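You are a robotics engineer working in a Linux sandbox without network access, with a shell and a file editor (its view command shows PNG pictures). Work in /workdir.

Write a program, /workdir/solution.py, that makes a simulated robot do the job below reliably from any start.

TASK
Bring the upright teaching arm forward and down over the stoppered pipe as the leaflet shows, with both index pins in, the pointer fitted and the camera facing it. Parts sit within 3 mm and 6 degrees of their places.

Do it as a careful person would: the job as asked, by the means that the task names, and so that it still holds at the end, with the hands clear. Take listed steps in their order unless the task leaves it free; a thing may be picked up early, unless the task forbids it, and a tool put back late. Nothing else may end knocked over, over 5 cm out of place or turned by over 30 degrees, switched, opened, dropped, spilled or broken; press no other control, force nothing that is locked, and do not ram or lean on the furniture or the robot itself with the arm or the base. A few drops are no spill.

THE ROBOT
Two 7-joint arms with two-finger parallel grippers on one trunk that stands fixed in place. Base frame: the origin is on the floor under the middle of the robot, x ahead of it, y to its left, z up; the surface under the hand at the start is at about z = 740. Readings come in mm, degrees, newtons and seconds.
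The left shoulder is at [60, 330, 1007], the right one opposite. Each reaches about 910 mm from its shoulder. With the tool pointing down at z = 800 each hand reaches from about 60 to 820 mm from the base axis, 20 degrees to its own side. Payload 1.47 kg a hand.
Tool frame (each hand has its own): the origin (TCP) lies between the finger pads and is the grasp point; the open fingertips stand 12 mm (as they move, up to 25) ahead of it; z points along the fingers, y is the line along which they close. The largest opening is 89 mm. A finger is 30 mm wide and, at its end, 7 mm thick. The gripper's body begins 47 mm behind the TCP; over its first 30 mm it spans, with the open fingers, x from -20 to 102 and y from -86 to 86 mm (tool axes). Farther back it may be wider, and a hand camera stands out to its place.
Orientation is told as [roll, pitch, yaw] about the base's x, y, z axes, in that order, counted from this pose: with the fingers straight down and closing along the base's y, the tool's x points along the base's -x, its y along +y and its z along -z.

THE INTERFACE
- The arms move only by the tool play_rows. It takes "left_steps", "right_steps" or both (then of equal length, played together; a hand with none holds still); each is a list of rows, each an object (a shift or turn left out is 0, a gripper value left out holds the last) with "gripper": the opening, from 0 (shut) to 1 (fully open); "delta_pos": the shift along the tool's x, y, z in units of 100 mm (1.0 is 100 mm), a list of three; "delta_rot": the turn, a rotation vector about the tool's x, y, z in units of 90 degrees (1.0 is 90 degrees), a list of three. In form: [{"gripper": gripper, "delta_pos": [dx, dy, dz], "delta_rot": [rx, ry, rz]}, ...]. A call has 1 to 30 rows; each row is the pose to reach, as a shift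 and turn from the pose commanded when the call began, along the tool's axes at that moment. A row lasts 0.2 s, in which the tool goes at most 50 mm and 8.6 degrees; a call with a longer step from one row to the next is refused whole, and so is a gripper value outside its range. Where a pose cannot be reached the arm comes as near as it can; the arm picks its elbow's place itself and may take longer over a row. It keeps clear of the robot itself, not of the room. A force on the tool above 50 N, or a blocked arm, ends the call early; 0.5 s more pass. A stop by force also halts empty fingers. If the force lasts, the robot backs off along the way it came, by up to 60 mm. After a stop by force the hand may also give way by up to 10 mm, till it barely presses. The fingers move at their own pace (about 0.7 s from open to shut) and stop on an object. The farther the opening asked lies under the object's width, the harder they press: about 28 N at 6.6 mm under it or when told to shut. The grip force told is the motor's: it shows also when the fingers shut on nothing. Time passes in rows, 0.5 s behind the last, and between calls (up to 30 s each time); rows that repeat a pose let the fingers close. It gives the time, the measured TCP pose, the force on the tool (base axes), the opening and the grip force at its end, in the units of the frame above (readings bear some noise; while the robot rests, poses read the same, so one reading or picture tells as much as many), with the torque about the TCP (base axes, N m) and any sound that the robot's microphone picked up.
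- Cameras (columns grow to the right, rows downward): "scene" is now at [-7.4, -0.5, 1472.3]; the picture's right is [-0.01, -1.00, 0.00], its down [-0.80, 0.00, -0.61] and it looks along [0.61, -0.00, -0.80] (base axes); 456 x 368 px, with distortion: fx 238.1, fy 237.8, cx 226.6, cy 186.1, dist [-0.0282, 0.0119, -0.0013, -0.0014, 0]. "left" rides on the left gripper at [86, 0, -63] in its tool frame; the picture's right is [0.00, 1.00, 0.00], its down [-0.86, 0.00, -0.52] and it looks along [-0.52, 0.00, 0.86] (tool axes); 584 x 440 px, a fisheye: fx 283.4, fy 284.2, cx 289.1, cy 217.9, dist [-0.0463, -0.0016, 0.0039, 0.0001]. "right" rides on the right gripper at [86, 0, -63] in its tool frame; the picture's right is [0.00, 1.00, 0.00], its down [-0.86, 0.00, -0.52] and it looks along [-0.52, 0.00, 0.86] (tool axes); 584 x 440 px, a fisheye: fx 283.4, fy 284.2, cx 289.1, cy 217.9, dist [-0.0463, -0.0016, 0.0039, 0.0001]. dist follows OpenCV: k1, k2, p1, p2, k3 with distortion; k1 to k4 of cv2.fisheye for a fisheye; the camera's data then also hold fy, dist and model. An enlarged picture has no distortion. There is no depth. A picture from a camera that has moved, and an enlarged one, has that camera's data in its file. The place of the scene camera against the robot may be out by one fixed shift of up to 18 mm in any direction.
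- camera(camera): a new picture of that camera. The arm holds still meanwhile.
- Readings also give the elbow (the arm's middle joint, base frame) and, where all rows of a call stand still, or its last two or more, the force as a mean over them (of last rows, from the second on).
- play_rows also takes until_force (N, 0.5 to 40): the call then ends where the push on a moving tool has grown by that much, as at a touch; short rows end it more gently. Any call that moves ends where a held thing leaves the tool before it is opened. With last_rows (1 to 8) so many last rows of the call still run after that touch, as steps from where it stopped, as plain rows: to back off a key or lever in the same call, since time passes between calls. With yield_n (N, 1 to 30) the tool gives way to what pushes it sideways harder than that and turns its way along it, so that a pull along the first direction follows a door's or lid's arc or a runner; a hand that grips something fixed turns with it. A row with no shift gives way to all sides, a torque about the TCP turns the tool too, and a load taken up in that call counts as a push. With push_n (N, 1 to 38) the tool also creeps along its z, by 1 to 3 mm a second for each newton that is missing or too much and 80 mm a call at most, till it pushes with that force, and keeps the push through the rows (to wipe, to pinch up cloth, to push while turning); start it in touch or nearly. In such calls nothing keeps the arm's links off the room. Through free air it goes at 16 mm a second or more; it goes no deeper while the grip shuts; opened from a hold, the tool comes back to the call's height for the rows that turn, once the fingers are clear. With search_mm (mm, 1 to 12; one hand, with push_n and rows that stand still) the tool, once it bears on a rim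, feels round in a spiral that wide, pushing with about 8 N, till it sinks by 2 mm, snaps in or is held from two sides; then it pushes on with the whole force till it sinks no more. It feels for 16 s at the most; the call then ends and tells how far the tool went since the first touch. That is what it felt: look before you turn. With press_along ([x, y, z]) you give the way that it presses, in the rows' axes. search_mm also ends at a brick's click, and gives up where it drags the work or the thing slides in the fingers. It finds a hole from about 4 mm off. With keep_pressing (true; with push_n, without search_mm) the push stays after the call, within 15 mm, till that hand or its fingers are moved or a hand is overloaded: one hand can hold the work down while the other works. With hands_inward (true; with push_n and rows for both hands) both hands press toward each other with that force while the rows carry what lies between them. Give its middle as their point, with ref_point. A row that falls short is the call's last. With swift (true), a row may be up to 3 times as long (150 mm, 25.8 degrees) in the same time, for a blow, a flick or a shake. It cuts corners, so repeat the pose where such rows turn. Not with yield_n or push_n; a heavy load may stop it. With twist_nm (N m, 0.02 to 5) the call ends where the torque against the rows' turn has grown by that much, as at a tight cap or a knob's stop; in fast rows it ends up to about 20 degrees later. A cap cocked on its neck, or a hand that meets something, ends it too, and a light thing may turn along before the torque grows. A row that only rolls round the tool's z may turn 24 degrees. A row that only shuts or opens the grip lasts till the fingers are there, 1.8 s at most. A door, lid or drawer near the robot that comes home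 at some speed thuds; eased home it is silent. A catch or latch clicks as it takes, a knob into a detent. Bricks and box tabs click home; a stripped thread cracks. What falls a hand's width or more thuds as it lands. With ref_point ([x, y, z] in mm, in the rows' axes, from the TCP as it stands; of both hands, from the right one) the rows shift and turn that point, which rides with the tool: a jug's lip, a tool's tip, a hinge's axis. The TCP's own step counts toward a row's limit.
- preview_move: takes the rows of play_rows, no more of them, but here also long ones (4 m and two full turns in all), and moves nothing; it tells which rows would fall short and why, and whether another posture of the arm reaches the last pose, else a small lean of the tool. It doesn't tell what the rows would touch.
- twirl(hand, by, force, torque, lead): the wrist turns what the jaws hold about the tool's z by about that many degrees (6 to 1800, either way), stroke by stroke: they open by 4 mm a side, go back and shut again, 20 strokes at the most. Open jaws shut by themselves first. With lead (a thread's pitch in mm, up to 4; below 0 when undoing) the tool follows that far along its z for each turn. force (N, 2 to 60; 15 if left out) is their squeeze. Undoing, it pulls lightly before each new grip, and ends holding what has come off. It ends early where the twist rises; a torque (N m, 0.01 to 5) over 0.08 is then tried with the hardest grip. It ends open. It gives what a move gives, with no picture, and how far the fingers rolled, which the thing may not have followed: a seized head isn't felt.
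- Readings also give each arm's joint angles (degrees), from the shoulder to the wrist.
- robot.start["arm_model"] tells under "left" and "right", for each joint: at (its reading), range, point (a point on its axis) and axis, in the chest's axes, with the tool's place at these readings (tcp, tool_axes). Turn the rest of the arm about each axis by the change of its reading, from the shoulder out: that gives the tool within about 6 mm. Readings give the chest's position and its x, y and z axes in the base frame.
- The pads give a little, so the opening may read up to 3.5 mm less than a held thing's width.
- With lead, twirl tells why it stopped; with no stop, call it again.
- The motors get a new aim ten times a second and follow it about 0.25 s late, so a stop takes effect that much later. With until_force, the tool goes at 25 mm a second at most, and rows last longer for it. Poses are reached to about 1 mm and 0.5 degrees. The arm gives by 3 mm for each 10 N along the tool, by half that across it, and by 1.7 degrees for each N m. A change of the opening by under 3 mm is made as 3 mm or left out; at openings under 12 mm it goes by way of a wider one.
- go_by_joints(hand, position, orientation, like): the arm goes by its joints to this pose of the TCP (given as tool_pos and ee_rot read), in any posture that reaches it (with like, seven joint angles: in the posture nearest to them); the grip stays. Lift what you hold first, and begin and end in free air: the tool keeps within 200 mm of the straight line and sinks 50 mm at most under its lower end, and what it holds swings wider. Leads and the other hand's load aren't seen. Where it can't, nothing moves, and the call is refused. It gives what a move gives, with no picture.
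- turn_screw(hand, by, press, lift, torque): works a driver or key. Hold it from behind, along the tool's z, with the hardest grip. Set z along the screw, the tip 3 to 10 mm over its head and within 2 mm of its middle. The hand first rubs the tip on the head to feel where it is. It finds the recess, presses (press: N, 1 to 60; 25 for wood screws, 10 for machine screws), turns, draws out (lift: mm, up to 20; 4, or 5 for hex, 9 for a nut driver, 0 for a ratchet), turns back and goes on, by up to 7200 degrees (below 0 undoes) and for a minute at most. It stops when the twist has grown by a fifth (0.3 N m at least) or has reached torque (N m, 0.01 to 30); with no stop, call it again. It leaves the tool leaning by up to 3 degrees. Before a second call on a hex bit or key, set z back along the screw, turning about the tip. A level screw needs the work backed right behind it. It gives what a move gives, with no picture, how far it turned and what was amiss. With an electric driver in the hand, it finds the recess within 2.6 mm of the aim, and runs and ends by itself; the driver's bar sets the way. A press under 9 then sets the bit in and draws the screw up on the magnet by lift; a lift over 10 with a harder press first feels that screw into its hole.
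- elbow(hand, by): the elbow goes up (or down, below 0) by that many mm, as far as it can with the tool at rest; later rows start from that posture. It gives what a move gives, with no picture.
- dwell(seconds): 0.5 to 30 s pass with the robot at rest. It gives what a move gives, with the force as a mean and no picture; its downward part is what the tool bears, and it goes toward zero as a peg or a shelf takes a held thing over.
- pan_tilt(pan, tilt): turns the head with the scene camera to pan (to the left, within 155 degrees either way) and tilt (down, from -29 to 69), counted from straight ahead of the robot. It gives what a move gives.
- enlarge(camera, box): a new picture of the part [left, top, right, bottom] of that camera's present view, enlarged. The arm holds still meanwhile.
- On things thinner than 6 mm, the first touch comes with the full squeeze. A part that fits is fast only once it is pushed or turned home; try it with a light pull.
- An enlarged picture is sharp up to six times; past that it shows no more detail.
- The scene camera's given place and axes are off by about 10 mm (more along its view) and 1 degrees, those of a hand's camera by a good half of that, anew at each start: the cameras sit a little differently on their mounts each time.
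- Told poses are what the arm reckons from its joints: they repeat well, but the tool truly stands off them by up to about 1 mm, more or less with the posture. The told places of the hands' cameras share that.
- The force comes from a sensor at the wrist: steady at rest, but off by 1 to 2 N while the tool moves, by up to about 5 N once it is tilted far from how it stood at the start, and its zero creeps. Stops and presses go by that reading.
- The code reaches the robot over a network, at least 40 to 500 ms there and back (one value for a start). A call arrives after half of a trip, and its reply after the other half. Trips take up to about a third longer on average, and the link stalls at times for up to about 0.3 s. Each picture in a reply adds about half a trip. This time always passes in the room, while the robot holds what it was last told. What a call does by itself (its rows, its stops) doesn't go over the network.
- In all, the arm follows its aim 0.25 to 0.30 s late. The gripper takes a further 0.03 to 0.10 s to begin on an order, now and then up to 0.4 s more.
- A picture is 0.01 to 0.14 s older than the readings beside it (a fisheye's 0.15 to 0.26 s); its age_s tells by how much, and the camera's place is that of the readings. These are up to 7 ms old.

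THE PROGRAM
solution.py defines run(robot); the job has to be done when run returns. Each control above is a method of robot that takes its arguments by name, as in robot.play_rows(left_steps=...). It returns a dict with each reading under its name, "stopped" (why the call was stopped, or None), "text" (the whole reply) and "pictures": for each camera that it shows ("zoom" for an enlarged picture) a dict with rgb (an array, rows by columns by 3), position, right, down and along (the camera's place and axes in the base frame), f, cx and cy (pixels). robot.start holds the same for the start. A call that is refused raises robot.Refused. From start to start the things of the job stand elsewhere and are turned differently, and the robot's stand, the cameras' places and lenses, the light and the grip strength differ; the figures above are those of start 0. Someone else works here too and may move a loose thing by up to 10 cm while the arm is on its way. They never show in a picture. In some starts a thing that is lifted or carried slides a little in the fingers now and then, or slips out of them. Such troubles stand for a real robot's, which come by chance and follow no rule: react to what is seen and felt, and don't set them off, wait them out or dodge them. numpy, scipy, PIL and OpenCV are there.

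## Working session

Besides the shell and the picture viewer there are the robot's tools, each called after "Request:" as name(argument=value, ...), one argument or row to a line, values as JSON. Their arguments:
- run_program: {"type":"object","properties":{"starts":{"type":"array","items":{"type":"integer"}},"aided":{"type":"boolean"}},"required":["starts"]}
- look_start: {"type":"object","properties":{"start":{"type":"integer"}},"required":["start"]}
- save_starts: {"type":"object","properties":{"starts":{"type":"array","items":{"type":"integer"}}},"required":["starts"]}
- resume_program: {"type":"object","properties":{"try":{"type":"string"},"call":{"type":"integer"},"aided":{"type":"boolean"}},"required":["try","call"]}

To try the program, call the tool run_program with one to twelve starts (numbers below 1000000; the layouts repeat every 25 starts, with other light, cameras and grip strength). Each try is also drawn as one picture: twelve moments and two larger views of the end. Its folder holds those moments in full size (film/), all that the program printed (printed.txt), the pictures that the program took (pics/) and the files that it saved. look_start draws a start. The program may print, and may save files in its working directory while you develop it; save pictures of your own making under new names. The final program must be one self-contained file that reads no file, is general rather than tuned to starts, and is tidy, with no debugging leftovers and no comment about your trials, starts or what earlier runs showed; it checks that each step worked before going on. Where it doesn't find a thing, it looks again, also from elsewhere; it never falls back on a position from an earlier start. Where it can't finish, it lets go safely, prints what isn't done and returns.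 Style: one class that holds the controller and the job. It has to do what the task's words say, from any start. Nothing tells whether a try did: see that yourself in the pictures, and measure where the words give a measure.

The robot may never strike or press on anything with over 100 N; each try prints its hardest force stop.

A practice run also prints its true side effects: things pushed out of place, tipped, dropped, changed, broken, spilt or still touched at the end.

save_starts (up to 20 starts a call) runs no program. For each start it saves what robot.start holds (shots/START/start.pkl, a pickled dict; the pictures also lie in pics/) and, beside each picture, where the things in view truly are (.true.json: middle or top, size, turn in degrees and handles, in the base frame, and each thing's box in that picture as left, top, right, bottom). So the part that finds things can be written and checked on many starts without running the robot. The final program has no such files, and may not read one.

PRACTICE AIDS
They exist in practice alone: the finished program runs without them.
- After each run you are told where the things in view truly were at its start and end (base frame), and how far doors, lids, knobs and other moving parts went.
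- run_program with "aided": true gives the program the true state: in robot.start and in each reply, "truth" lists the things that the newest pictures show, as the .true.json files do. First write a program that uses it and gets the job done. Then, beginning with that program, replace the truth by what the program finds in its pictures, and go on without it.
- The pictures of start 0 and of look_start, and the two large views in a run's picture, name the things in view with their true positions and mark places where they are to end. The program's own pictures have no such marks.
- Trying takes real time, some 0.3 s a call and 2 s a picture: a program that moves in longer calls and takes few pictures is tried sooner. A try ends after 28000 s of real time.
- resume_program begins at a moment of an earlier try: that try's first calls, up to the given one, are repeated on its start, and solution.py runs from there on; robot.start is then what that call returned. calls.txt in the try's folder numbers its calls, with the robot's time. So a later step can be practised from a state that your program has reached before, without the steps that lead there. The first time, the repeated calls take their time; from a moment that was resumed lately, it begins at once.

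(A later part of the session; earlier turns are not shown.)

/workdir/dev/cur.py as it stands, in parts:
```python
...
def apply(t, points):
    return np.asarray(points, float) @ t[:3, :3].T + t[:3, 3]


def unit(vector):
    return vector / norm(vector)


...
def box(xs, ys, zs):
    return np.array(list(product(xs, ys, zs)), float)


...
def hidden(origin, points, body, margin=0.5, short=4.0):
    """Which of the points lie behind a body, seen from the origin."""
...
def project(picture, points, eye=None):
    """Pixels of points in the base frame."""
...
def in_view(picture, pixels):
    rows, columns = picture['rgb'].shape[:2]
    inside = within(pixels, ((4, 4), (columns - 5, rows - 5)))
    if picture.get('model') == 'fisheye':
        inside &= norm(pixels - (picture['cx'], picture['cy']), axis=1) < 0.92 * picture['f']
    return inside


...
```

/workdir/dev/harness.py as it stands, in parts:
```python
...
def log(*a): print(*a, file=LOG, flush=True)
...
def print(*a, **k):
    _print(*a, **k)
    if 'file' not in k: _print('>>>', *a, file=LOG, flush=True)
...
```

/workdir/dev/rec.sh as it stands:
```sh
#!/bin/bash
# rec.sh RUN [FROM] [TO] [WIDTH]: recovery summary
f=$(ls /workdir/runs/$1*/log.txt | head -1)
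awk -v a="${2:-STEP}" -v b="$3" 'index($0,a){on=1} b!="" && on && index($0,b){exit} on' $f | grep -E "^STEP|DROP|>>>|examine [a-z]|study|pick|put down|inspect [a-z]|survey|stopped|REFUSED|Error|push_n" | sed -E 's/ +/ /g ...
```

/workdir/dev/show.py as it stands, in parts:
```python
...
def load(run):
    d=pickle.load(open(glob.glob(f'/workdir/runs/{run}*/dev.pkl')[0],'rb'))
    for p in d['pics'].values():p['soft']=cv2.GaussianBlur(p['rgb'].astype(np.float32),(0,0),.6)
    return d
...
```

```bash
cd /workdir; dev/rec.sh 030_start54 "STEP install elbow" "" 220 | head -12;  awk '/STEP install elbow/{on=1} on' runs/030_start54/log.txt | sed -E 's/ +/ /g' | cut -c1-170 | grep -v "fit.*examine"| head -30; echo; dev/rec.sh 030_start30 "STEP install stopper" "" 200 | head -30; echo;  dev/rec.sh 030_start86 "STEP install elbow" "" 220 | head -24
```

```text
STEP install elbow pin call 218
 survey [221] cam0.61[704 -207 751]/90 poi0.79[531 -140 838]/0 pin0.55[531 119 748]/90 TRUE [[601 140 845] -90 92 [528 120 768] 160 180]
 pick elbow pin 'left' [0.3 1  0 ] 0 0 41 1.4s
 examine pin share 0.62 pics [224] [528.6 119.1 767.6] tilt 180 [0 0] TRUE [[601 140 845] -90 92 [528 120 768] 160 180]
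 pick elbow pin 'left' [-0.5 0.9 0 ] -20 12 29.021120453582782 4.6s
 examine pin share 0.62 pics [228] [529 119.3 767.6] tilt 180 [0 0] TRUE [[601 140 845] -90 92 [528 120 768] 160 180]
 #240 t468 pl l 16 {uf5} [387 16.7 775.3] [-71 44 -3] F [-0.3 0.6 0.1] op 16.8 TOUCH8
 put down pin [383 -0.2 747.9] tilt 90
 pick elbow pin 'right' [-0.9 0.5 0 ] 0 0 40.999987112951615 3.4s
>>> Trying again: there is no clear way out for the left hand.
 pick elbow pin 'right' [-0.9 0.5 0 ] 0 0 40.999987112951615 3.8s
>>> Trying again: there is no clear way out for the left hand.
STEP install elbow pin call 218
 #219 t421 go l 0 [460.5 138. 940.8] [-0. 6. -0.] F [ 1. 0. -0.1] op 27.2 J [32, 1, -7, 120, 3, 65, -157] dJ3 
 #220 t422 pl l 1 [460.5 138. 940.5] [-0. 6. -0.] F [ 1.1 -0.1 -0.4] op 88.8 J [32, 1, -7, 119, 3, 65, -157] 
 survey [221] cam0.61[704, -207, 751]/90 poi0.79[531, -140, 838]/0 pin0.55[531, 119, 748]/90 TRUE [([601.0, 140.0, 845.0], -90.0, 92), ([528.0, 120.0, 768.0], 160.0, 180)
 pick elbow pin ('left', (array([ 0.3, 1. , -0. ]), 0, 0), np.float64(41.0)) 1.4s
 #222 t426 go l 0 [514.1 122.7 831.2] [ 0. 0. -15.] F [ 0.9 -0.4 -0.6] op 88.8 J [6, 17, 20, 120, -8, 44, -164] dJ0 
 #223 t428 pl l 1 [514.3 122.8 831.7] [ 0. 0. -15.] F [ 0.9 -0.8 -0.4] op 40.8 J [6, 17, 20, 120, -8, 44, -164] 
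 examine pin share 0.62 pics [224] [528.6 119.1 767.6] tilt 180 [-0. -0.] TRUE [([601.0, 140.0, 845.0], -90.0, 92), ([528.0, 120.0, 768.0], 160.0, 180)]
 pick elbow pin ('left', (array([-0.5, 0.9, 0. ]), -20, 12), np.float64(29.021120453582782)) 4.6s
 #225 t436 go l 0 [495.9 100.4 889.6] [ 0. -20. 30.] F [ 1. -1.1 -0.3] op 40.8 J [14, 5, 20, 128, -30, 42, -95] dJ3 
 #226 t437 go l 0 [495.7 100.1 831.2] [ 0. -20. 30.] F [ 0.5 -1. -0.7] op 40.8 J [14, 12, 18, 129, -39, 36, -87] dJ2 
 #227 t438 pl l 1 [495.7 100. 831.2] [ 0. -20. 30.] F [ 0.9 -1.4 -0.5] op 28.8 J [14, 12, 18, 129, -39, 36, -86] 
 examine pin share 0.62 pics [228] [529. 119.3 767.6] tilt 180 [-0. -0.] TRUE [([601.0, 140.0, 845.0], -90.0, 92), ([528.0, 120.0, 768.0], 160.0, 180)]
 #229 t441 pl l 3 [502. 103.4 812.5] [ 0. -20. 30.] F [ 1. -1.5 -0.6] op 28.8 J [15, 16, 17, 129, -42, 34, -84] 
 #230 t445 pl l 13 {'until_force': 6} [515.7 111.4 770.3] [ 0. -20. 30.] F [ 0.5 -1.3 -0.2] op 28.8 J [16, 23, 13, 126, -49, 29, -80] 
 #231 t446 pl l 1 [515.5 111.5 770.3] [ 0. -20. 30.] F [ 0.5 -1.2 -0.5] op 24.0 J [16, 23, 13, 126, -49, 29, -79] 
 #232 t448 pl l 1 [515.5 111.5 770.2] [ 0. -20. 30.] F [ 0.7 -1. -0.4] op 18.0 J [16, 23, 13, 126, -49, 29, -80] 
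 #233 t450 pl l 8 [515.4 111.6 824.8] [ 0. -20. 30.] F [ 1.1 -1.4 -0.5] op 18.0 J [13, 15, 17, 127, -40, 35, -88] 
 #234 t452 go l 0 [515.2 111.3 889.4] [ 0. -20. 30.] F [ 0.6 -1.4 -0.6] op 18.0 J [11, 7, 20, 126, -31, 42, -97] dJ1 
 #235 t454 go l 0 [395. 116.5 825. ] [14. 24. 50.] F [0.2 0.7 0.1] op 17.6 J [18, 14, 6, 124, 19, 64, -121] dJ1 
 #236 t456 go l 0 [391.6 13.8 889.5] [ 0. 70. 60.] F [-0.5 1.4 -0.6] op 17.6 J [24, 21, -9, 123, 69, 85, -146] dJ3 
 #237 t458 go l 0 [392.1 14.7 785. ] [ 0. 70. 60.] F [-0.8 1.2 -0.9] op 17.6 J [22, 36, -7, 119, 72, 81, -156] dJ3 
 fit52 sight [239] ['pin', array([ 0.5, 0.2, -0.2, 0.1, 1.1, 1.2])] share [59.5 0. 0. 0. 0. ]
 fit53 sight [239] ['pin', array([-2. , -0.2, -0.7, 0. , -0.9, -0.4])] share [42.3 0. 0. 0. 0. ]
 fit54 sight [239] ['pin', array([ 2.3, -1.7, 2.8, -0. , -0.8, -9. ])] share [30.8 0. 0. 0. 0. ]
 fit55 sight [239] ['pin', array([ 0.4, -1.9, 0.6, -0.2, 1.7, 1.6])] share [49.4 0. 0. 0. 0. ]
 fit56 sight [239] ['pin', array([-0.7, 0.2, 1.1, -0. , 0.9, 2.1])] share [55.4 0. 0. 0. 0. ]
 fit57 sight [239] ['pin', array([ 2.5, -1.7, 3.4, 0.2, 1.2, -0.5])] share [39. 0. 0. 0. 0.]
 fit58 sight [239] ['pin', array([-1.6, -2. , -0.6, -0.3, -0.1, -0.5])] share [43.2 0. 0. 0. 0. ]
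 fit59 sight [239] ['pin', array([-2.1, -0. , -0.2, 0.2, -2.4, -5.5])] share [29.3 0. 0. 0. 0. ]

STEP install stopper call 96
 pick stopper 'left' [1 0 0] 7 0 54 1.9s
 examine stopper share 0.91 pics [101] [508.4 75.5 748.2] tilt 0 [0 0] TRUE [[508 75 748] 24 0]
 DROP stopper from [511.9 -119.1 840.5] pace 30
>>> Trying again: the stopper slipped out of the fingers.
 survey [114] poi0.85[665 -220 838]/0 pin0.80[431 14 748]/90 pin0.78[441 -54 748]/90 cam0.63[666 -191 752]/90 cam0.36[487 -162 800]/0 sto0.74[562 -117 764]/0 TRUE [[508 75 748] 24 0]
 pick stopper 'left' [0.5 0.9 0 ] 0 -4 37.824700651784745 1.9s
 examine stopper share 0.91 pics [117] [562.7 -116.6 760.1] tilt 0 [0 0] TRUE [[508 75 748] 24 0]
 DROP stopper from [564 -118.6 805.5] pace 18
>>> Trying again: the stopper slipped out of the fingers.
 survey [128] poi0.85[665 -220 838]/0 pin0.80[431 14 748]/90 pin0.78[441 -54 748]/90 cam0.63[666 -191 752]/90 cam0.37[487 -162 800]/0 TRUE [[508 75 748] 24 0]
 survey [131] poi0.85[665 -220 838]/0 pin0.80[431 14 748]/90 pin0.78[441 -54 748]/90 cam0.63[666 -191 752]/90 cam0.37[487 -162 800]/0 TRUE [[508 75 748] 24 0]
 survey [135] poi0.85[665 -220 838]/0 pin0.80[431 14 748]/90 pin0.78[441 -54 748]/90 cam0.63[666 -191 752]/90 cam0.37[487 -162 800]/0 sto0.46[250 -301 752]/0 TRUE [[508 75 748] 24 0]
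 pick stopper None 27.0s
 study stopper [249.9 -301.3 752.2]
 survey [] poi0.85[665 -220 838]/0 pin0.80[431 14 748]/90 pin0.78[441 -54 748]/90 cam0.63[666 -191 752]/90 cam0.37[487 -162 800]/0 TRUE [[508 75 748] 24 0]
 examine stopper share 0.00 pics [] [249.9 -301.3 748.2] tilt 0 [0 0] TRUE [[508 75 748] 24 0]
 survey [145] poi0.85[665 -220 838]/0 pin0.80[431 14 748]/90 pin0.78[441 -54 748]/90 cam0.63[666 -191 752]/90 cam0.37[487 -162 800]/0 sto0.59[252 -301 752]/0 TRUE [[508 75 748] 24 0]
 pick stopper None 26.4s
 study stopper [252 -300.6 752.2]
 survey [] poi0.85[665 -220 838]/0 pin0.80[431 14 748]/90 pin0.78[441 -54 748]/90 cam0.63[666 -191 752]/90 cam0.37[487 -162 800]/0 TRUE [[508 75 748] 24 0]
 examine stopper share 0.00 pics [] [252 -300.6 748.2] tilt 0 [0 0] TRUE [[508 75 748] 24 0]
 survey [148] poi0.85[665 -220 838]/0 pin0.80[431 14 748]/90 pin0.78[441 -54 748]/90 cam0.63[666 -191 752]/90 cam0.37[487 -162 800]/0 sto0.71[253 -302 752]/0 TRUE [[508 75 748] 24 0]
 pick stopper None 31.2s
 study stopper [253.2 -301.7 752.2]
 survey [] poi0.85[665 -220 838]/0 pin0.80[431 14 748]/90 pin0.78[441 -54 748]/90 cam0.63[666 -191 752]/90 cam0.37[487 -162 800]/0 TRUE [[508 75 748] 24 0]
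 examine stopper share 0.00 pics [] [253.2 -301.7 748.2] tilt 0 [0 0] TRUE [[508 75 748] 24 0]
 survey [151] poi0.85[665 -220 838]/0 pin0.80[431 14 748]/90 pin0.78[441 -54 748]/90 cam0.63[666 -191 752]/90 cam0.37[487 -162 800]/0 sto0.74[253 -302 752]/0 TRUE [[508 75 748] 24 0]
 pick stopper None 27.2s
 study stopper [253.2 -301.6 752.2]

STEP install elbow pin call 255
 pick elbow pin 'left' [0 1 0] 0 0 41 0.5s
 examine pin share 0.73 pics [258] [474.9 95.9 748.1] tilt 90 [-1 0.1] TRUE [[601 141 845] -90 92 [475 96 748] -97 90]
 DROP elbow pin from [568.8 68.2 853.9] pace 29
>>> Trying again: the pin slipped out of the fingers.
 survey [269] poi0.76[562 -174 838]/0 cam0.52[402 -138 800]/0 sto0.41[646 -13 764]/0 TRUE [[601 141 845] -90 92 [722 -10 748] 174 90]
 survey [272] poi0.76[562 -174 838]/0 cam0.52[402 -138 800]/0 sto0.41[646 -13 764]/0 sto0.42[618 -8 800]/0 TRUE [[601 141 845] -90 92 [722 -10 748] 174 90]
 survey [277] poi0.76[562 -174 838]/0 cam0.52[402 -138 800]/0 sto0.41[646 -13 764]/0 sto0.42[618 -8 800]/0 TRUE [[601 141 845] -90 92 [722 -10 748] 174 90]
 survey [281] poi0.76[562 -174 838]/0 cam0.52[402 -138 800]/0 sto0.41[646 -13 764]/0 sto0.42[618 -8 800]/0 TRUE [[601 141 845] -90 92 [722 -10 748] 174 90]
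 survey [285] poi0.76[562 -174 838]/0 cam0.52[402 -138 800]/0 sto0.41[646 -13 764]/0 sto0.42[629 -22 764]/0 TRUE [[601 141 845] -90 92 [722 -10 748] 174 90]
 survey [289] poi0.76[562 -174 838]/0 cam0.52[402 -138 800]/0 sto0.41[646 -13 764]/0 sto0.42[629 -22 764]/0 TRUE [[601 141 845] -90 92 [722 -10 748] 174 90]
 survey [293] poi0.76[562 -174 838]/0 cam0.52[402 -138 800]/0 sto0.41[646 -13 764]/0 sto0.42[629 -22 764]/0 pin0.42[726 5 748]/90 TRUE [[601 141 845] -90 92 [722 -10 748] 174 90]
 pick elbow pin None 1.8s
 study pin [726.1 4.5 748.1]
 survey [] poi0.76[562 -174 838]/0 cam0.52[402 -138 800]/0 sto0.41[646 -13 764]/0 sto0.42[629 -22 764]/0 TRUE [[601 141 845] -90 92 [722 -10 748] 174 90]
 examine pin share 0.00 pics [] [729.7 -9 748.1] tilt 90 [-0.3 1 ] TRUE [[601 141 845] -90 92 [722 -10 748] 174 90]
 survey [296] poi0.76[562 -174 838]/0 cam0.52[402 -138 800]/0 sto0.41[646 -13 764]/0 sto0.42[629 -22 764]/0 TRUE [[601 141 845] -90 92 [722 -10 748] 174 90]
 survey [300] poi0.76[562 -174 838]/0 cam0.52[402 -138 800]/0 sto0.41[646 -13 764]/0 sto0.42[629 -22 764]/0 TRUE [[601 141 845] -90 92 [722 -10 748] 174 90]
 survey [304] poi0.76[562 -174 838]/0 cam0.52[402 -138 800]/0 sto0.41[646 -13 764]/0 sto0.42[629 -22 764]/0 TRUE [[601 141 845] -90 92 [722 -10 748] 174 90]
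 survey [308] poi0.76[562 -174 838]/0 cam0.52[402 -138 800]/0 sto0.41[646 -13 764]/0 sto0.42[629 -22 764]/0 TRUE [[601 141 845] -90 92 [722 -10 748] 174 90]
 survey [312] poi0.76[562 -174 838]/0 cam0.52[402 -138 800]/0 sto0.41[646 -13 764]/0 sto0.42[629 -22 764]/0 TRUE [[601 141 845] -90 92 [722 -10 748] 174 90]
 survey [316] poi0.76[562 -174 838]/0 cam0.52[402 -138 800]/0 sto0.41[646 -13 764]/0 sto0.42[629 -22 764]/0 TRUE [[601 141 845] -90 92 [722 -10 748] 174 90]
 survey [320] poi0.76[562 -174 838]/0 cam0.52[402 -138 800]/0 sto0.41[646 -13 764]/0 sto0.42[629 -22 764]/0 pin0.40[725 4 748]/90 TRUE [[601 141 845] -90 92 [722 -10 748] 174 90]
 pick elbow pin None 0.9s
```

```bash
cd /workdir; grep -n "fit.*examine \[\(505\|522\|525\)\]" runs/030_start75/log.txt | sed -E 's/ +/ /g' | cut -c1-150; python3 dev/show.py 030_start75 s.6 c5 p468 p491 p505 f149 p522 p525 f174 f176 f177
```

```text
598: fit131 examine [505] ['camera', array([-1.7, 0.8, -0.1, 0.1, 0.1, 2.1])] share [80.1 0. 0. 0. 0. ]
599: fit132 examine [505] ['camera', array([-1.7, 0.8, -0.1, 0.1, 0.2, -7.9])] share [80.1 0. 0. 0. 0. ]
600: fit133 examine [505] ['camera', array([-1.7, 0.8, -0.1, 0.1, 0.1, 12.1])] share [80.1 0. 0. 0. 0. ]
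601: fit134 examine [505] ['camera', array([-1.5, 0.5, -0. , 0.1, 0.1, 1.8])] share [64. 0. 0. 0. 0.]
602: fit135 examine [505] ['camera', array([-0.3, 0.3, 0. , -0. , 0. , 0.9])] share [12.2 0. 0. 0. 0. ]
603: fit136 examine [505] ['camera', array([-1.5, 0.4, -0. , 0.1, 0.1, 11.8])] share [64. 0. 0. 0. 0.]
604: fit137 examine [505] ['camera', array([-3.7, -2.9, 0. , -0.1, -0.2, 1.4])] share [25.8 0. 0. 0. 0. ]
605: fit138 examine [505] ['camera', array([-3.4, -2.6, 0. , 0.1, -0.1, 0.3])] share [19.2 0. 0. 0. 0. ]
606: fit139 examine [505] ['camera', array([-3.7, -2.9, 0. , -0.1, -0.2, 11.2])] share [23.3 0. 0. 0. 0. ]
607: fit140 examine [505] ['camera', array([ 5.3, 2.5, 0. , -0. , 0. , -0. ])] share [17.3 0. 0. 0. 0. ]
608: fit141 examine [505] ['camera', array([ 5.3, 1.3, 0. , 0. , 0. , -9.5])] share [17.1 0. 0. 0. 0. ]
609: fit142 examine [505] ['camera', array([ 5. , 1.3, 0. , 0. , 0. , -5.6])] share [15.1 0. 0. 0. 0. ]
610: fit143 examine [505] ['camera', array([ 5.3, 2.5, -0. , -0. , -0. , 0.1])] share [15.7 0. 0. 0. 0. ]
611: fit144 examine [505] ['camera', array([ 5.3, 3.5, -0. , -0. , -0. , -9.7])] share [18.8 0. 0. 0. 0. ]
612: fit145 examine [505] ['camera', array([-2.3, -3.7, -0. , 0. , -0. , 6.9])] share [11. 0. 0. 0. 0.]
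613: fit146 examine [505] ['camera', array([-3.5, -0.9, -0.1, 0.1, 0.1, 2.1])] share [80.1 0. 0. 0. 0. ]
614: fit147 examine [505] ['camera', array([-2.5, 1.2, -0. , 0. , -0. , 1.9])] share [20.1 0. 0. 0. 0. ]
615: fit148 examine [505] ['camera', array([-3.5, -0.9, -0.1, 0.1, 0.1, 12.1])] share [80.1 0. 0. 0. 0. ]
634: fit150 examine [522] ['camera', array([-0.5, -0.4, -0.1, 0.1, 0.1, -0.3])] share [60.8 0. 0. 0. 0. ]
635: fit151 examine [522] ['camera', array([ -0.5, -0.4, -0.1, 0.1, 0.1, -10.3])] share [60.8 0. 0. 0. 0. ]
636: fit152 examine [522] ['camera', array([-0.5, -0.4, -0.1, 0.1, 0. , 9.7])] share [61.4 0. 0. 0. 0. ]
637: fit153 examine [522] ['camera', array([-0.9, 0.7, 0. , 0.1, -0.1, 0.6])] share [69.9 0. 0. 0. 0. ]
638: fit154 examine [522] ['camera', array([-0.9, 0.7, 0. , 0.1, -0.1, -9.3])] share [69.9 0. 0. 0. 0. ]
639: fit155 examine [522] ['camera', array([ 0.8, 0. , -0. , 0.2, 0.1, 7.9])] share [56.6 0. 0. 0. 0. ]
640: fit156 examine [522] ['camera', array([-0.4, 1.2, -0. , 0. , -0. , 0.3])] share [27.6 0. 0. 0. 0. ]
641: fit157 examine [522] ['camera', array([-0.5, 1.2, 0. , 0. , -0.1, -9.6])] share [28.9 0. 0. 0. 0. ]
642: fit158 examine [522] ['camera', array([ 0.9, 0.9, 0. , 0.1, 0.1, 10. ])] share [29.6 0. 0. 0. 0. ]
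643: fit159 examine [522] ['camera', array([-0.2, -0.5, -0.1, 0.1, 0.1, -0.3])] share [61.3 0. 0. 0. 0. ]
644: fit160 examine [522] ['camera', array([ -0.2, -0.5, -0.1, 0.1, 0.1, -10.3])] share [60.8 0. 0. 0. 0. ]
645: fit161 examine [522] ['camera', array([-0.2, -0.5, -0.1, 0.1, 0. , 9.7])] share [61.4 0. 0. 0. 0. ]
649: fit162 examine [525] ['camera', array([-0.4, -0.3, -0. , 0. , 0. , -0.4])] share [65.4 0. 0. 0. 0. ]
650: fit163 examine [525] ['camera', array([ -0.4, -0.3, -0. , 0. , 0.1, -10.4])] share [65.9 0. 0. 0. 0. ]
651: fit164 examine [525] ['camera', array([-0.4, -0.3, -0. , 0. , 0.1, 9.6])] share [65.9 0. 0. 0. 0. ]
652: fit165 examine [525] ['camera', array([-0.9, 1.1, 0. , -0. , 0. , 0.8])] share [65.5 0. 0. 0. 0. ]
653: fit166 examine [525] ['camera', array([-0.9, 1.1, 0. , -0. , 0. , -9.2])] share [65.8 0. 0. 0. 0. ]
654: fit167 examine [525] ['camera', array([ 0.8, 0.2, -0. , 0.1, 0.1, 7.7])] share [49.1 0. 0. 0. 0. ]
655: fit168 examine [525] ['camera', array([1. , 1.2, 0. , 0.1, 0.2, 0.1])] share [32.4 0. 0. 0. 0. ]
656: fit169 examine [525] ['camera', array([ 1. , 1.2, 0. , 0.1, 0.1, -9.7])] share [32.4 0. 0. 0. 0. ]
657: fit170 examine [525] ['camera', array([1. , 1.2, 0. , 0.1, 0.2, 9.9])] share [32.4 0. 0. 0. 0. ]
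658: fit171 examine [525] ['camera', array([ 0.1, 0.2, 0. , -0.1, 0. , 0.2])] share [66.4 0. 0. 0. 0. ]
659: fit172 examine [525] ['camera', array([ 1.8, -0.8, 0. , 0. , 0.1, -12.3])] share [48.2 0. 0. 0. 0. ]
660: fit173 examine [525] ['camera', array([ 0.1, 0.2, 0. , -0.1, 0.1, 10.1])] share [66.4 0. 0. 0. 0. ]
```

View /workdir/m.png

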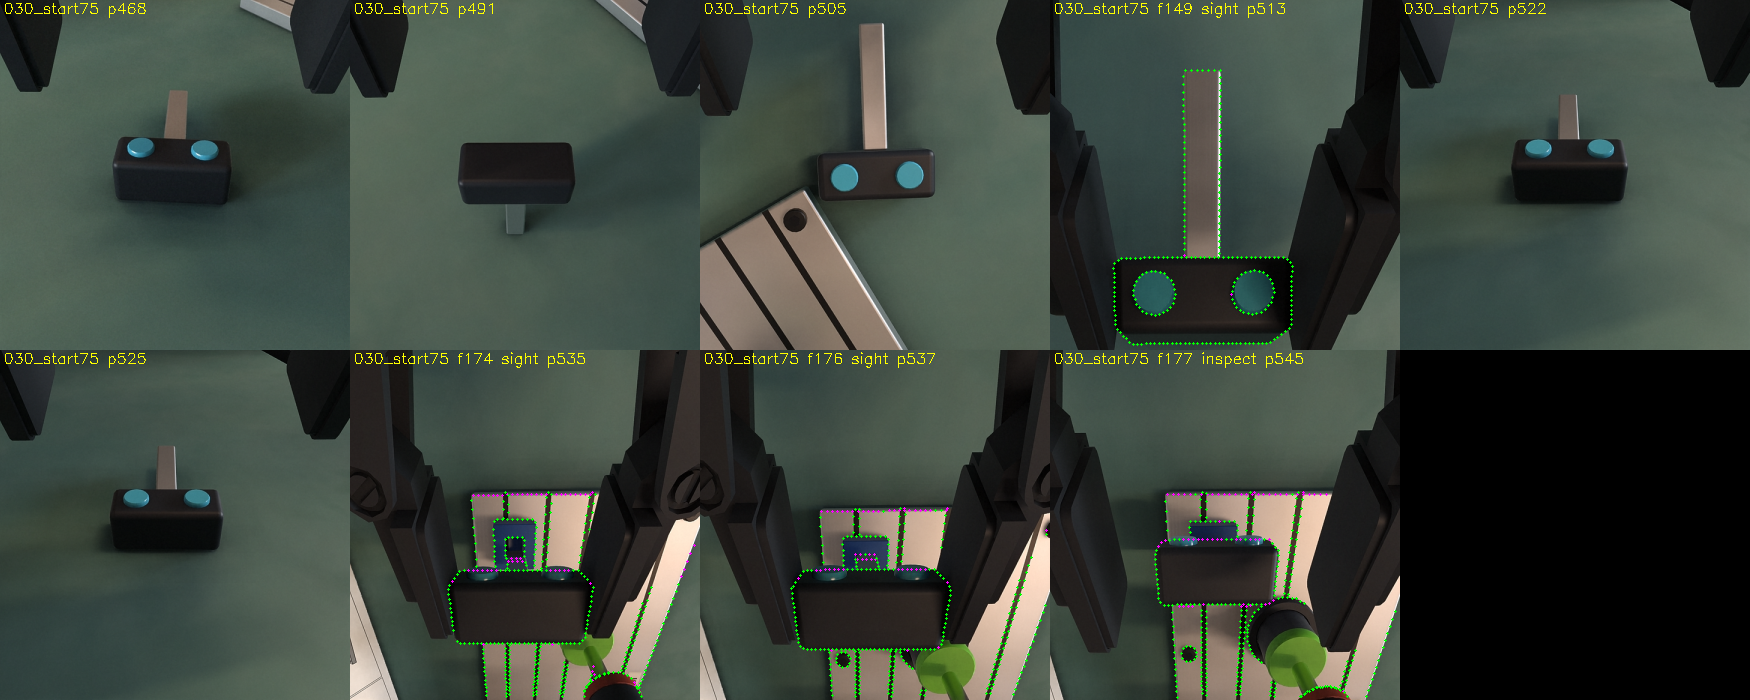

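```bash
cd /workdir; cat > /tmp/b.py <<'X'
exec(open('/workdir/dev/show.py').read().split("if __name__")[0])
rows_=[]
for f in sorted(glob.glob('/workdir/runs/0[23]*/dev.pkl')):
    run=f.split('/')[-2]
    if int(run[:3])<24: continue
    d=load(run);best={}
    for F in d['fits']:
        if F['things'] and F['things'][0][0]=='camera' and len(F['pics'])==1:
            k=F['pics'][0]
            if k not in best or F['out'][3][0]>best[k]['out'][3][0]:best[k]=F
    for n,F in best.items():
        if F['out'][3][0]<.5:continue
        p=d['pics'][n];place=F['out'][2][0];eye=p['eye'][:3,3]
        c=unit(eye-apply(place,(0,0,60)))@place[:3,1];side=np.sign(c)
        def col(xs,y):
            pts=apply(place,box(xs,(y*side,),(58,60,62)));u=project(p,pts);s=in_view(p,u)
            for b in p['fingers']:s&=~hidden(eye,pts,b)
            if s.sum()<3:return np.full(3,np.nan)
            cc,rr=u[s].round().astype(int).T;return np.log(np.median(p['soft'][rr,cc],0)+12)
        dlt=col((-15,-13,-11,11,13,15),12.8)-col((-3,0,3),11)
        rows_.append((side,abs(c),dlt[1]-dlt[0],dlt[1],run,n,F['who']))
for side in (1,-1):
    R=sorted([r for r in rows_ if r[0]==side],key=lambda r:r[2])
    print(side,len(R));print(' '.join('%.2f(%.1f)'%(r[2],r[1]) for r in R))
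    print([(r[4][2:],r[5],r[6]) for r in R if (r[2]<.25)==(side>0)])
X
python3 /tmp/b.py
```

```text
1 37
0.03(1.0) 0.35(0.4) 0.37(0.4) 0.38(0.1) 0.38(0.4) 0.39(0.4) 0.43(1.0) 0.43(0.4) 0.43(0.5) 0.44(0.4) 0.45(0.7) 0.45(0.4) 0.48(1.0) 0.49(0.5) 0.49(0.7) 0.49(0.7) 0.51(0.7) 0.54(1.0) 0.55(0.4) 0.56(0.6) 0.56(0.6) 0.58(0.6) 0.59(0.8) 0.60(0.6) 0.60(0.9) 0.61(0.7) 0.64(0.9) 0.65(0.9) 0.69(0.7) 0.70(0.7) 0.70(0.7) 0.74(1.0) 0.74(1.0) 0.75(1.0) 0.75(1.0) 0.76(1.0) 0.76(1.0)
[('6_start34', 283, 'fit')]
-1 73
-0.05(0.7) -0.05(0.8) -0.05(0.7) -0.05(0.7) -0.04(0.6) -0.03(0.6) -0.03(0.7) -0.03(0.7) -0.02(0.6) -0.02(0.6) -0.02(0.8) -0.02(0.8) -0.02(0.8) -0.01(0.7) -0.01(0.8) -0.01(0.8) -0.01(0.6) -0.01(0.8) -0.01(0.5) -0.01(0.8) -0.01(0.5) -0.01(0.5) -0.01(0.8) -0.01(0.5) -0.01(0.5) -0.01(0.6) -0.01(0.5) -0.01(0.8) -0.00(0.7) -0.00(0.6) -0.00(0.8) -0.00(0.7) -0.00(0.7) -0.00(0.8) -0.00(0.6) -0.00(0.7) -0.00(0.6) -0.00(0.5) -0.00(0.8) -0.00(0.5) -0.00(0.5) -0.00(0.5) -0.00(0.6) 0.00(0.5) 0.00(0.6) 0.00(0.7) 0.00(0.5) 0.00(0.5) 0.00(0.7) 0.00(0.5) 0.00(0.5) 0.01(0.7) 0.01(0.5) 0.01(0.6) 0.01(0.7) 0.01(0.8) 0.01(0.8) 0.01(0.5) 0.01(0.5) 0.01(0.5) 0.01(0.5) 0.02(0.6) 0.02(0.5) 0.03(0.8) 0.03(0.6) 0.03(0.8) 0.05(0.7) 0.11(0.3) 0.24(0.3) 0.29(0.2) 0.39(0.3) 0.72(0.7) 0.75(0.6)
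[('0_start75', 545, 'inspect'), ('0_start75', 537, 'sight'), ('0_start75', 522, 'examine'), ('0_start75', 525, 'examine')]
```

```bash
cd /workdir; python3 dev/show.py 026_start34 s.6 c5 p283 030_start30 p114 p135 p151 030_start86 p293; grep -n "\[283\]" runs/026_start34/log.txt | head -3 | cut -c1-200;  tail -5 runs/026_start34/log.txt | cut -c1-200
```

```text
318:  fit57 fit [283] ['camera', array([2.2, 0.3, 3.4, 0.3, 0.5, 1. ])] share [87.6  0.   0.   0.   0. ]
  fit65 <genexpr> [311] ['camera', array([-0.1,  0.2, -2.5, -0.8, -0.3,  0.3])] kit [-0.4 -0.5  0.3] [39.9 70.8 70.3] share [85.1 87.6  0.   0.  57.1]
  inspect camera (array([ 0.1,  1.4, -2. ]), array([-0.3,  0.8])) TRUE [([668.0, -154.0, 787.0], -90.0, 0)] [40.0, 70.6, 70.2]
>>> The teaching arm is set up.
  #312 t486 go r 0  [ 512.3 -313.9 1079.9] [  -1.    0. -165.] F [0.3 0.1 0.3] op 56.7 J [12, -5, -10, 104, 0, 81, -13] dJ0  
  #313 t489 go r 0  [ 280.1 -400.1 1129.6] [ -0.   0. -60.] F [-0.1 -0.3  0.5] op 56.7 J [2, -47, -10, 127, -7, 99, -127] dJ0  
```

View /workdir/m.png

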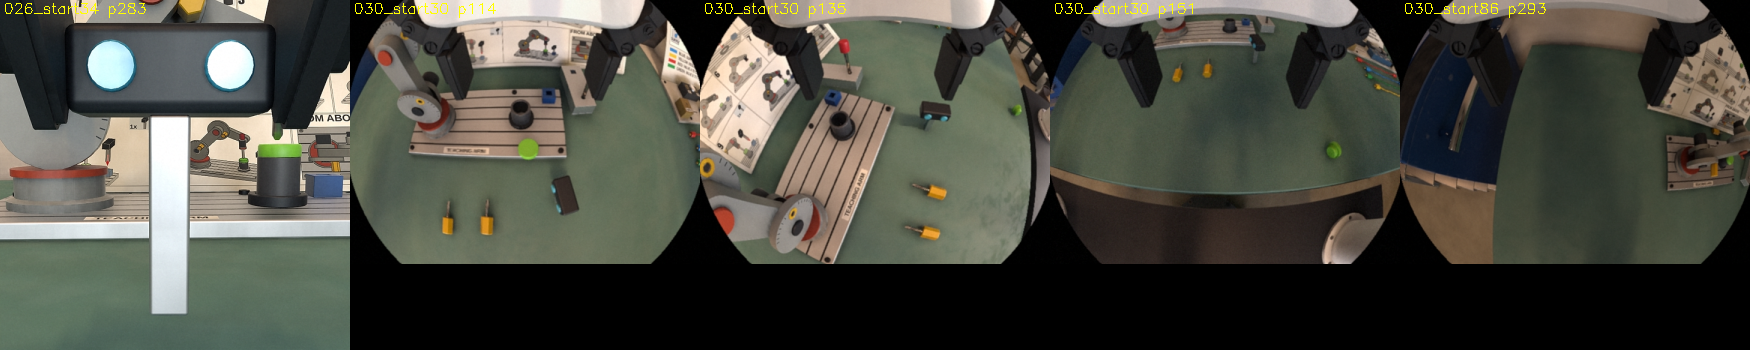

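```bash
cd /workdir; sed -i 's/dlt\[1\]-dlt\[0\],dlt\[1\]/dlt[1],dlt[1]/' /tmp/b.py; python3 /tmp/b.py; cat dev/why2.py | head -40; cat dev/sim_drop.py
```

```text
1 37
0.25(0.6) 0.29(0.6) 0.34(0.7) 0.39(0.1) 0.70(0.4) 0.73(0.4) 0.77(0.4) 0.79(0.4) 0.80(0.4) 0.84(0.4) 0.85(0.7) 0.85(1.0) 0.86(0.7) 0.88(1.0) 0.89(0.7) 0.93(0.7) 0.94(1.0) 0.95(0.4) 0.96(1.0) 0.96(0.5) 0.97(0.5) 1.02(1.0) 1.02(1.0) 1.03(1.0) 1.03(0.4) 1.04(0.7) 1.07(1.0) 1.09(0.6) 1.11(0.8) 1.12(0.9) 1.14(0.6) 1.15(0.9) 1.15(1.0) 1.15(1.0) 1.18(0.9) 1.19(0.7) 1.27(0.7)
[]
-1 73
-0.04(0.8) -0.04(0.8) -0.02(0.5) -0.01(0.6) -0.01(0.7) -0.01(0.7) -0.01(0.8) -0.01(0.5) -0.01(0.7) -0.00(0.8) -0.00(0.6) -0.00(0.7) -0.00(0.5) 0.00(0.8) 0.00(0.6) 0.00(0.8) 0.00(0.7) 0.01(0.6) 0.01(0.5) 0.01(0.7) 0.01(0.5) 0.01(0.6) 0.01(0.7) 0.01(0.8) 0.01(0.5) 0.01(0.7) 0.01(0.6) 0.01(0.5) 0.01(0.6) 0.01(0.5) 0.01(0.6) 0.01(0.5) 0.02(0.5) 0.02(0.8) 0.02(0.5) 0.02(0.6) 0.02(0.6) 0.02(0.7) 0.02(0.8) 0.02(0.5) 0.02(0.6) 0.02(0.8) 0.02(0.5) 0.02(0.7) 0.02(0.5) 0.03(0.5) 0.03(0.5) 0.03(0.8) 0.03(0.8) 0.03(0.6) 0.03(0.5) 0.03(0.5) 0.04(0.7) 0.04(0.5) 0.04(0.8) 0.04(0.5) 0.04(0.8) 0.04(0.7) 0.04(0.6) 0.04(0.8) 0.05(0.8) 0.05(0.7) 0.05(0.6) 0.05(0.7) 0.05(0.7) 0.06(0.5) 0.06(0.8) 0.21(0.3) 0.64(0.3) 0.68(0.3) 0.77(0.2) 1.32(0.7) 1.33(0.6)
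[('0_start75', 537, 'sight'), ('0_start75', 535, 'sight'), ('0_start75', 545, 'inspect'), ('0_start75', 522, 'examine'), ('0_start75', 525, 'examine')]
exec(open('/workdir/dev/sim_drop.py').read().split("if __name__=='__main__':\n    if sys.argv[1]=='v':print(drop")[0])
import collections
C=collections.Counter();_pl=Sim.placings;_pp=Sim.plan_placing;_g=Sim.grasps;_post=Sim.postures;_ro=Sim.route
def placings(s,hand,name,held,start,bodies,rest):
    r=_pl(s,hand,name,held,start,bodies,rest);s.key=(hand,None if rest is None else round(angle_between(rest[:3,2],Z)),round(angle_between(start[:3,2],-Z)*np.sign(start[2,0]+1e-9)));C[s.key+('asked',)]+=1;C[s.key+('has',)]+=bool(r);return r
def postures(s,h,g,b):
    r=_post(s,h,g,b);C[s.key+('post%d'%bool(r),)]+=1;return r
def plan_placing(s,*a):
    r=_pp(s,*a);C[s.key+('plan%d'%bool(r),)]+=1;return r
Sim.placings=placings;Sim.postures=postures;Sim.plan_placing=plan_placing
_pick=Sim.plan_pick;N=[0]
def pick(s,*a):
    C.clear();r=_pick(s,*a);N[0]+=1
    if N[0]==int(sys.argv[3]):
        K={}
        for k,v in C.items():K.setdefault(k[:3],[]).append('%s=%d'%(k[3],v))
        for k,v in K.items():print(k,*v)
        sys.exit()
    return r
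Sim.plan_pick=pick
drop((sys.argv[1],int(sys.argv[2])))
# dry run: one part lies where it might have dropped
exec(open('/workdir/dev/sim.py').read().split("def go2")[0])
ORDER=list(SEATS)
ZONE={'pipe':((-220,70),(-280,120)),'stopper':((-220,70),(-280,120)),'shoulder pin':((-200,-20),(-200,80)),'elbow pin':((-200,30),(-200,40)),'pointer':((-170,90),(-380,-110)),'camera':((-220,90),(-380,-150))}
def drop(a,verbose=False):
    name,seed=a;rng=np.random.default_rng(seed*7+ORDER.index(name));n=seed%12
    r=R();r.start=pickle.load(open(f'/workdir/shots/{n}/start.pkl','rb'));j=Sim(r);j.verbose=verbose
    Y,L,holder=truth(n);j.setup(Y,L,holder,pose((rng.uniform(100,160),rng.uniform(-215,-90),0),turn(Z,rng.uniform(-7,7))))
    for h in HANDS:j.hand=h;j.go_by_joints(PARKED[h],EASY_JOINTS)
    j.find_kit();j.survey();j.hand=SEATS[name][2];k=ORDER.index(name);kind=SEATS[name][0]
    for o in ORDER[:k+1]:
        j.loose.remove(next(x for x in j.loose if x[1]==SEATS[o][0])) if False else j.loose.pop([x[1] for x in j.loose].index(SEATS[o][0]))
        if o!=name:j.fitted[o]=pose()
    if k>1:j.angles=ANGLES.copy()
    bodies=[b for b in j.obstacles(j.hand) if b[2][2]>741]
    while True:
        rs=PARTS[kind]['rests'];rs=rs[1:] if kind in('pointer','camera') else rs[:1] if kind=='pin' else rs
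        pitch,roll,_=rs[rng.integers(len(rs))];x,y=(rng.uniform(*z) for z in ZONE[name]);on=within((x,y),ON_PLATE)
        place=j.kit@pose((x,y,PLATE*on),turn(Z,rng.uniform(0,360)))@resting(kind,pitch,roll)
        pts=np.vstack([apply(place,skin(box(*zip(c.min(0),c.max(0))),5)) for c,_ in PARTS[kind]['shapes'][:2] if np.ptp(c,axis=0).min()>1]);pts=pts[pts[:,2]>740.5+PLATE*on]
        if clearance(pts+Z*.3,bodies)>0.3:break
    j.loose.append((.8,kind,place));t0=time.time();res='OK'
    j.find=lambda nm:next((x[2] for x in j.loose[::-1] if x[1]==kind))
    try:j.install(name)
    except RuntimeError as e:res='FAIL '+str(e)
    return '%s/%d p%d/%d (%d,%d) ax%s %.0fs %s | %s %s'%(name,seed,pitch,roll,x,y,place[:2,2].round(1).tolist(),time.time()-t0,' '.join(x for x in j.notes if x[0]!='^'),res,j.bad[:1] or '')
if __name__=='__main__':
    if sys.argv[1]=='v':print(drop((sys.argv[2],int(sys.argv[3])),True))
    else:
        from multiprocessing import Pool
        with Pool(2) as P:
            for l in P.imap(drop,[(n,s) for n in (sys.argv[3:] or ORDER) for s in range(int(sys.argv[1]),int(sys.argv[2]))]):print(l,flush=True)
```

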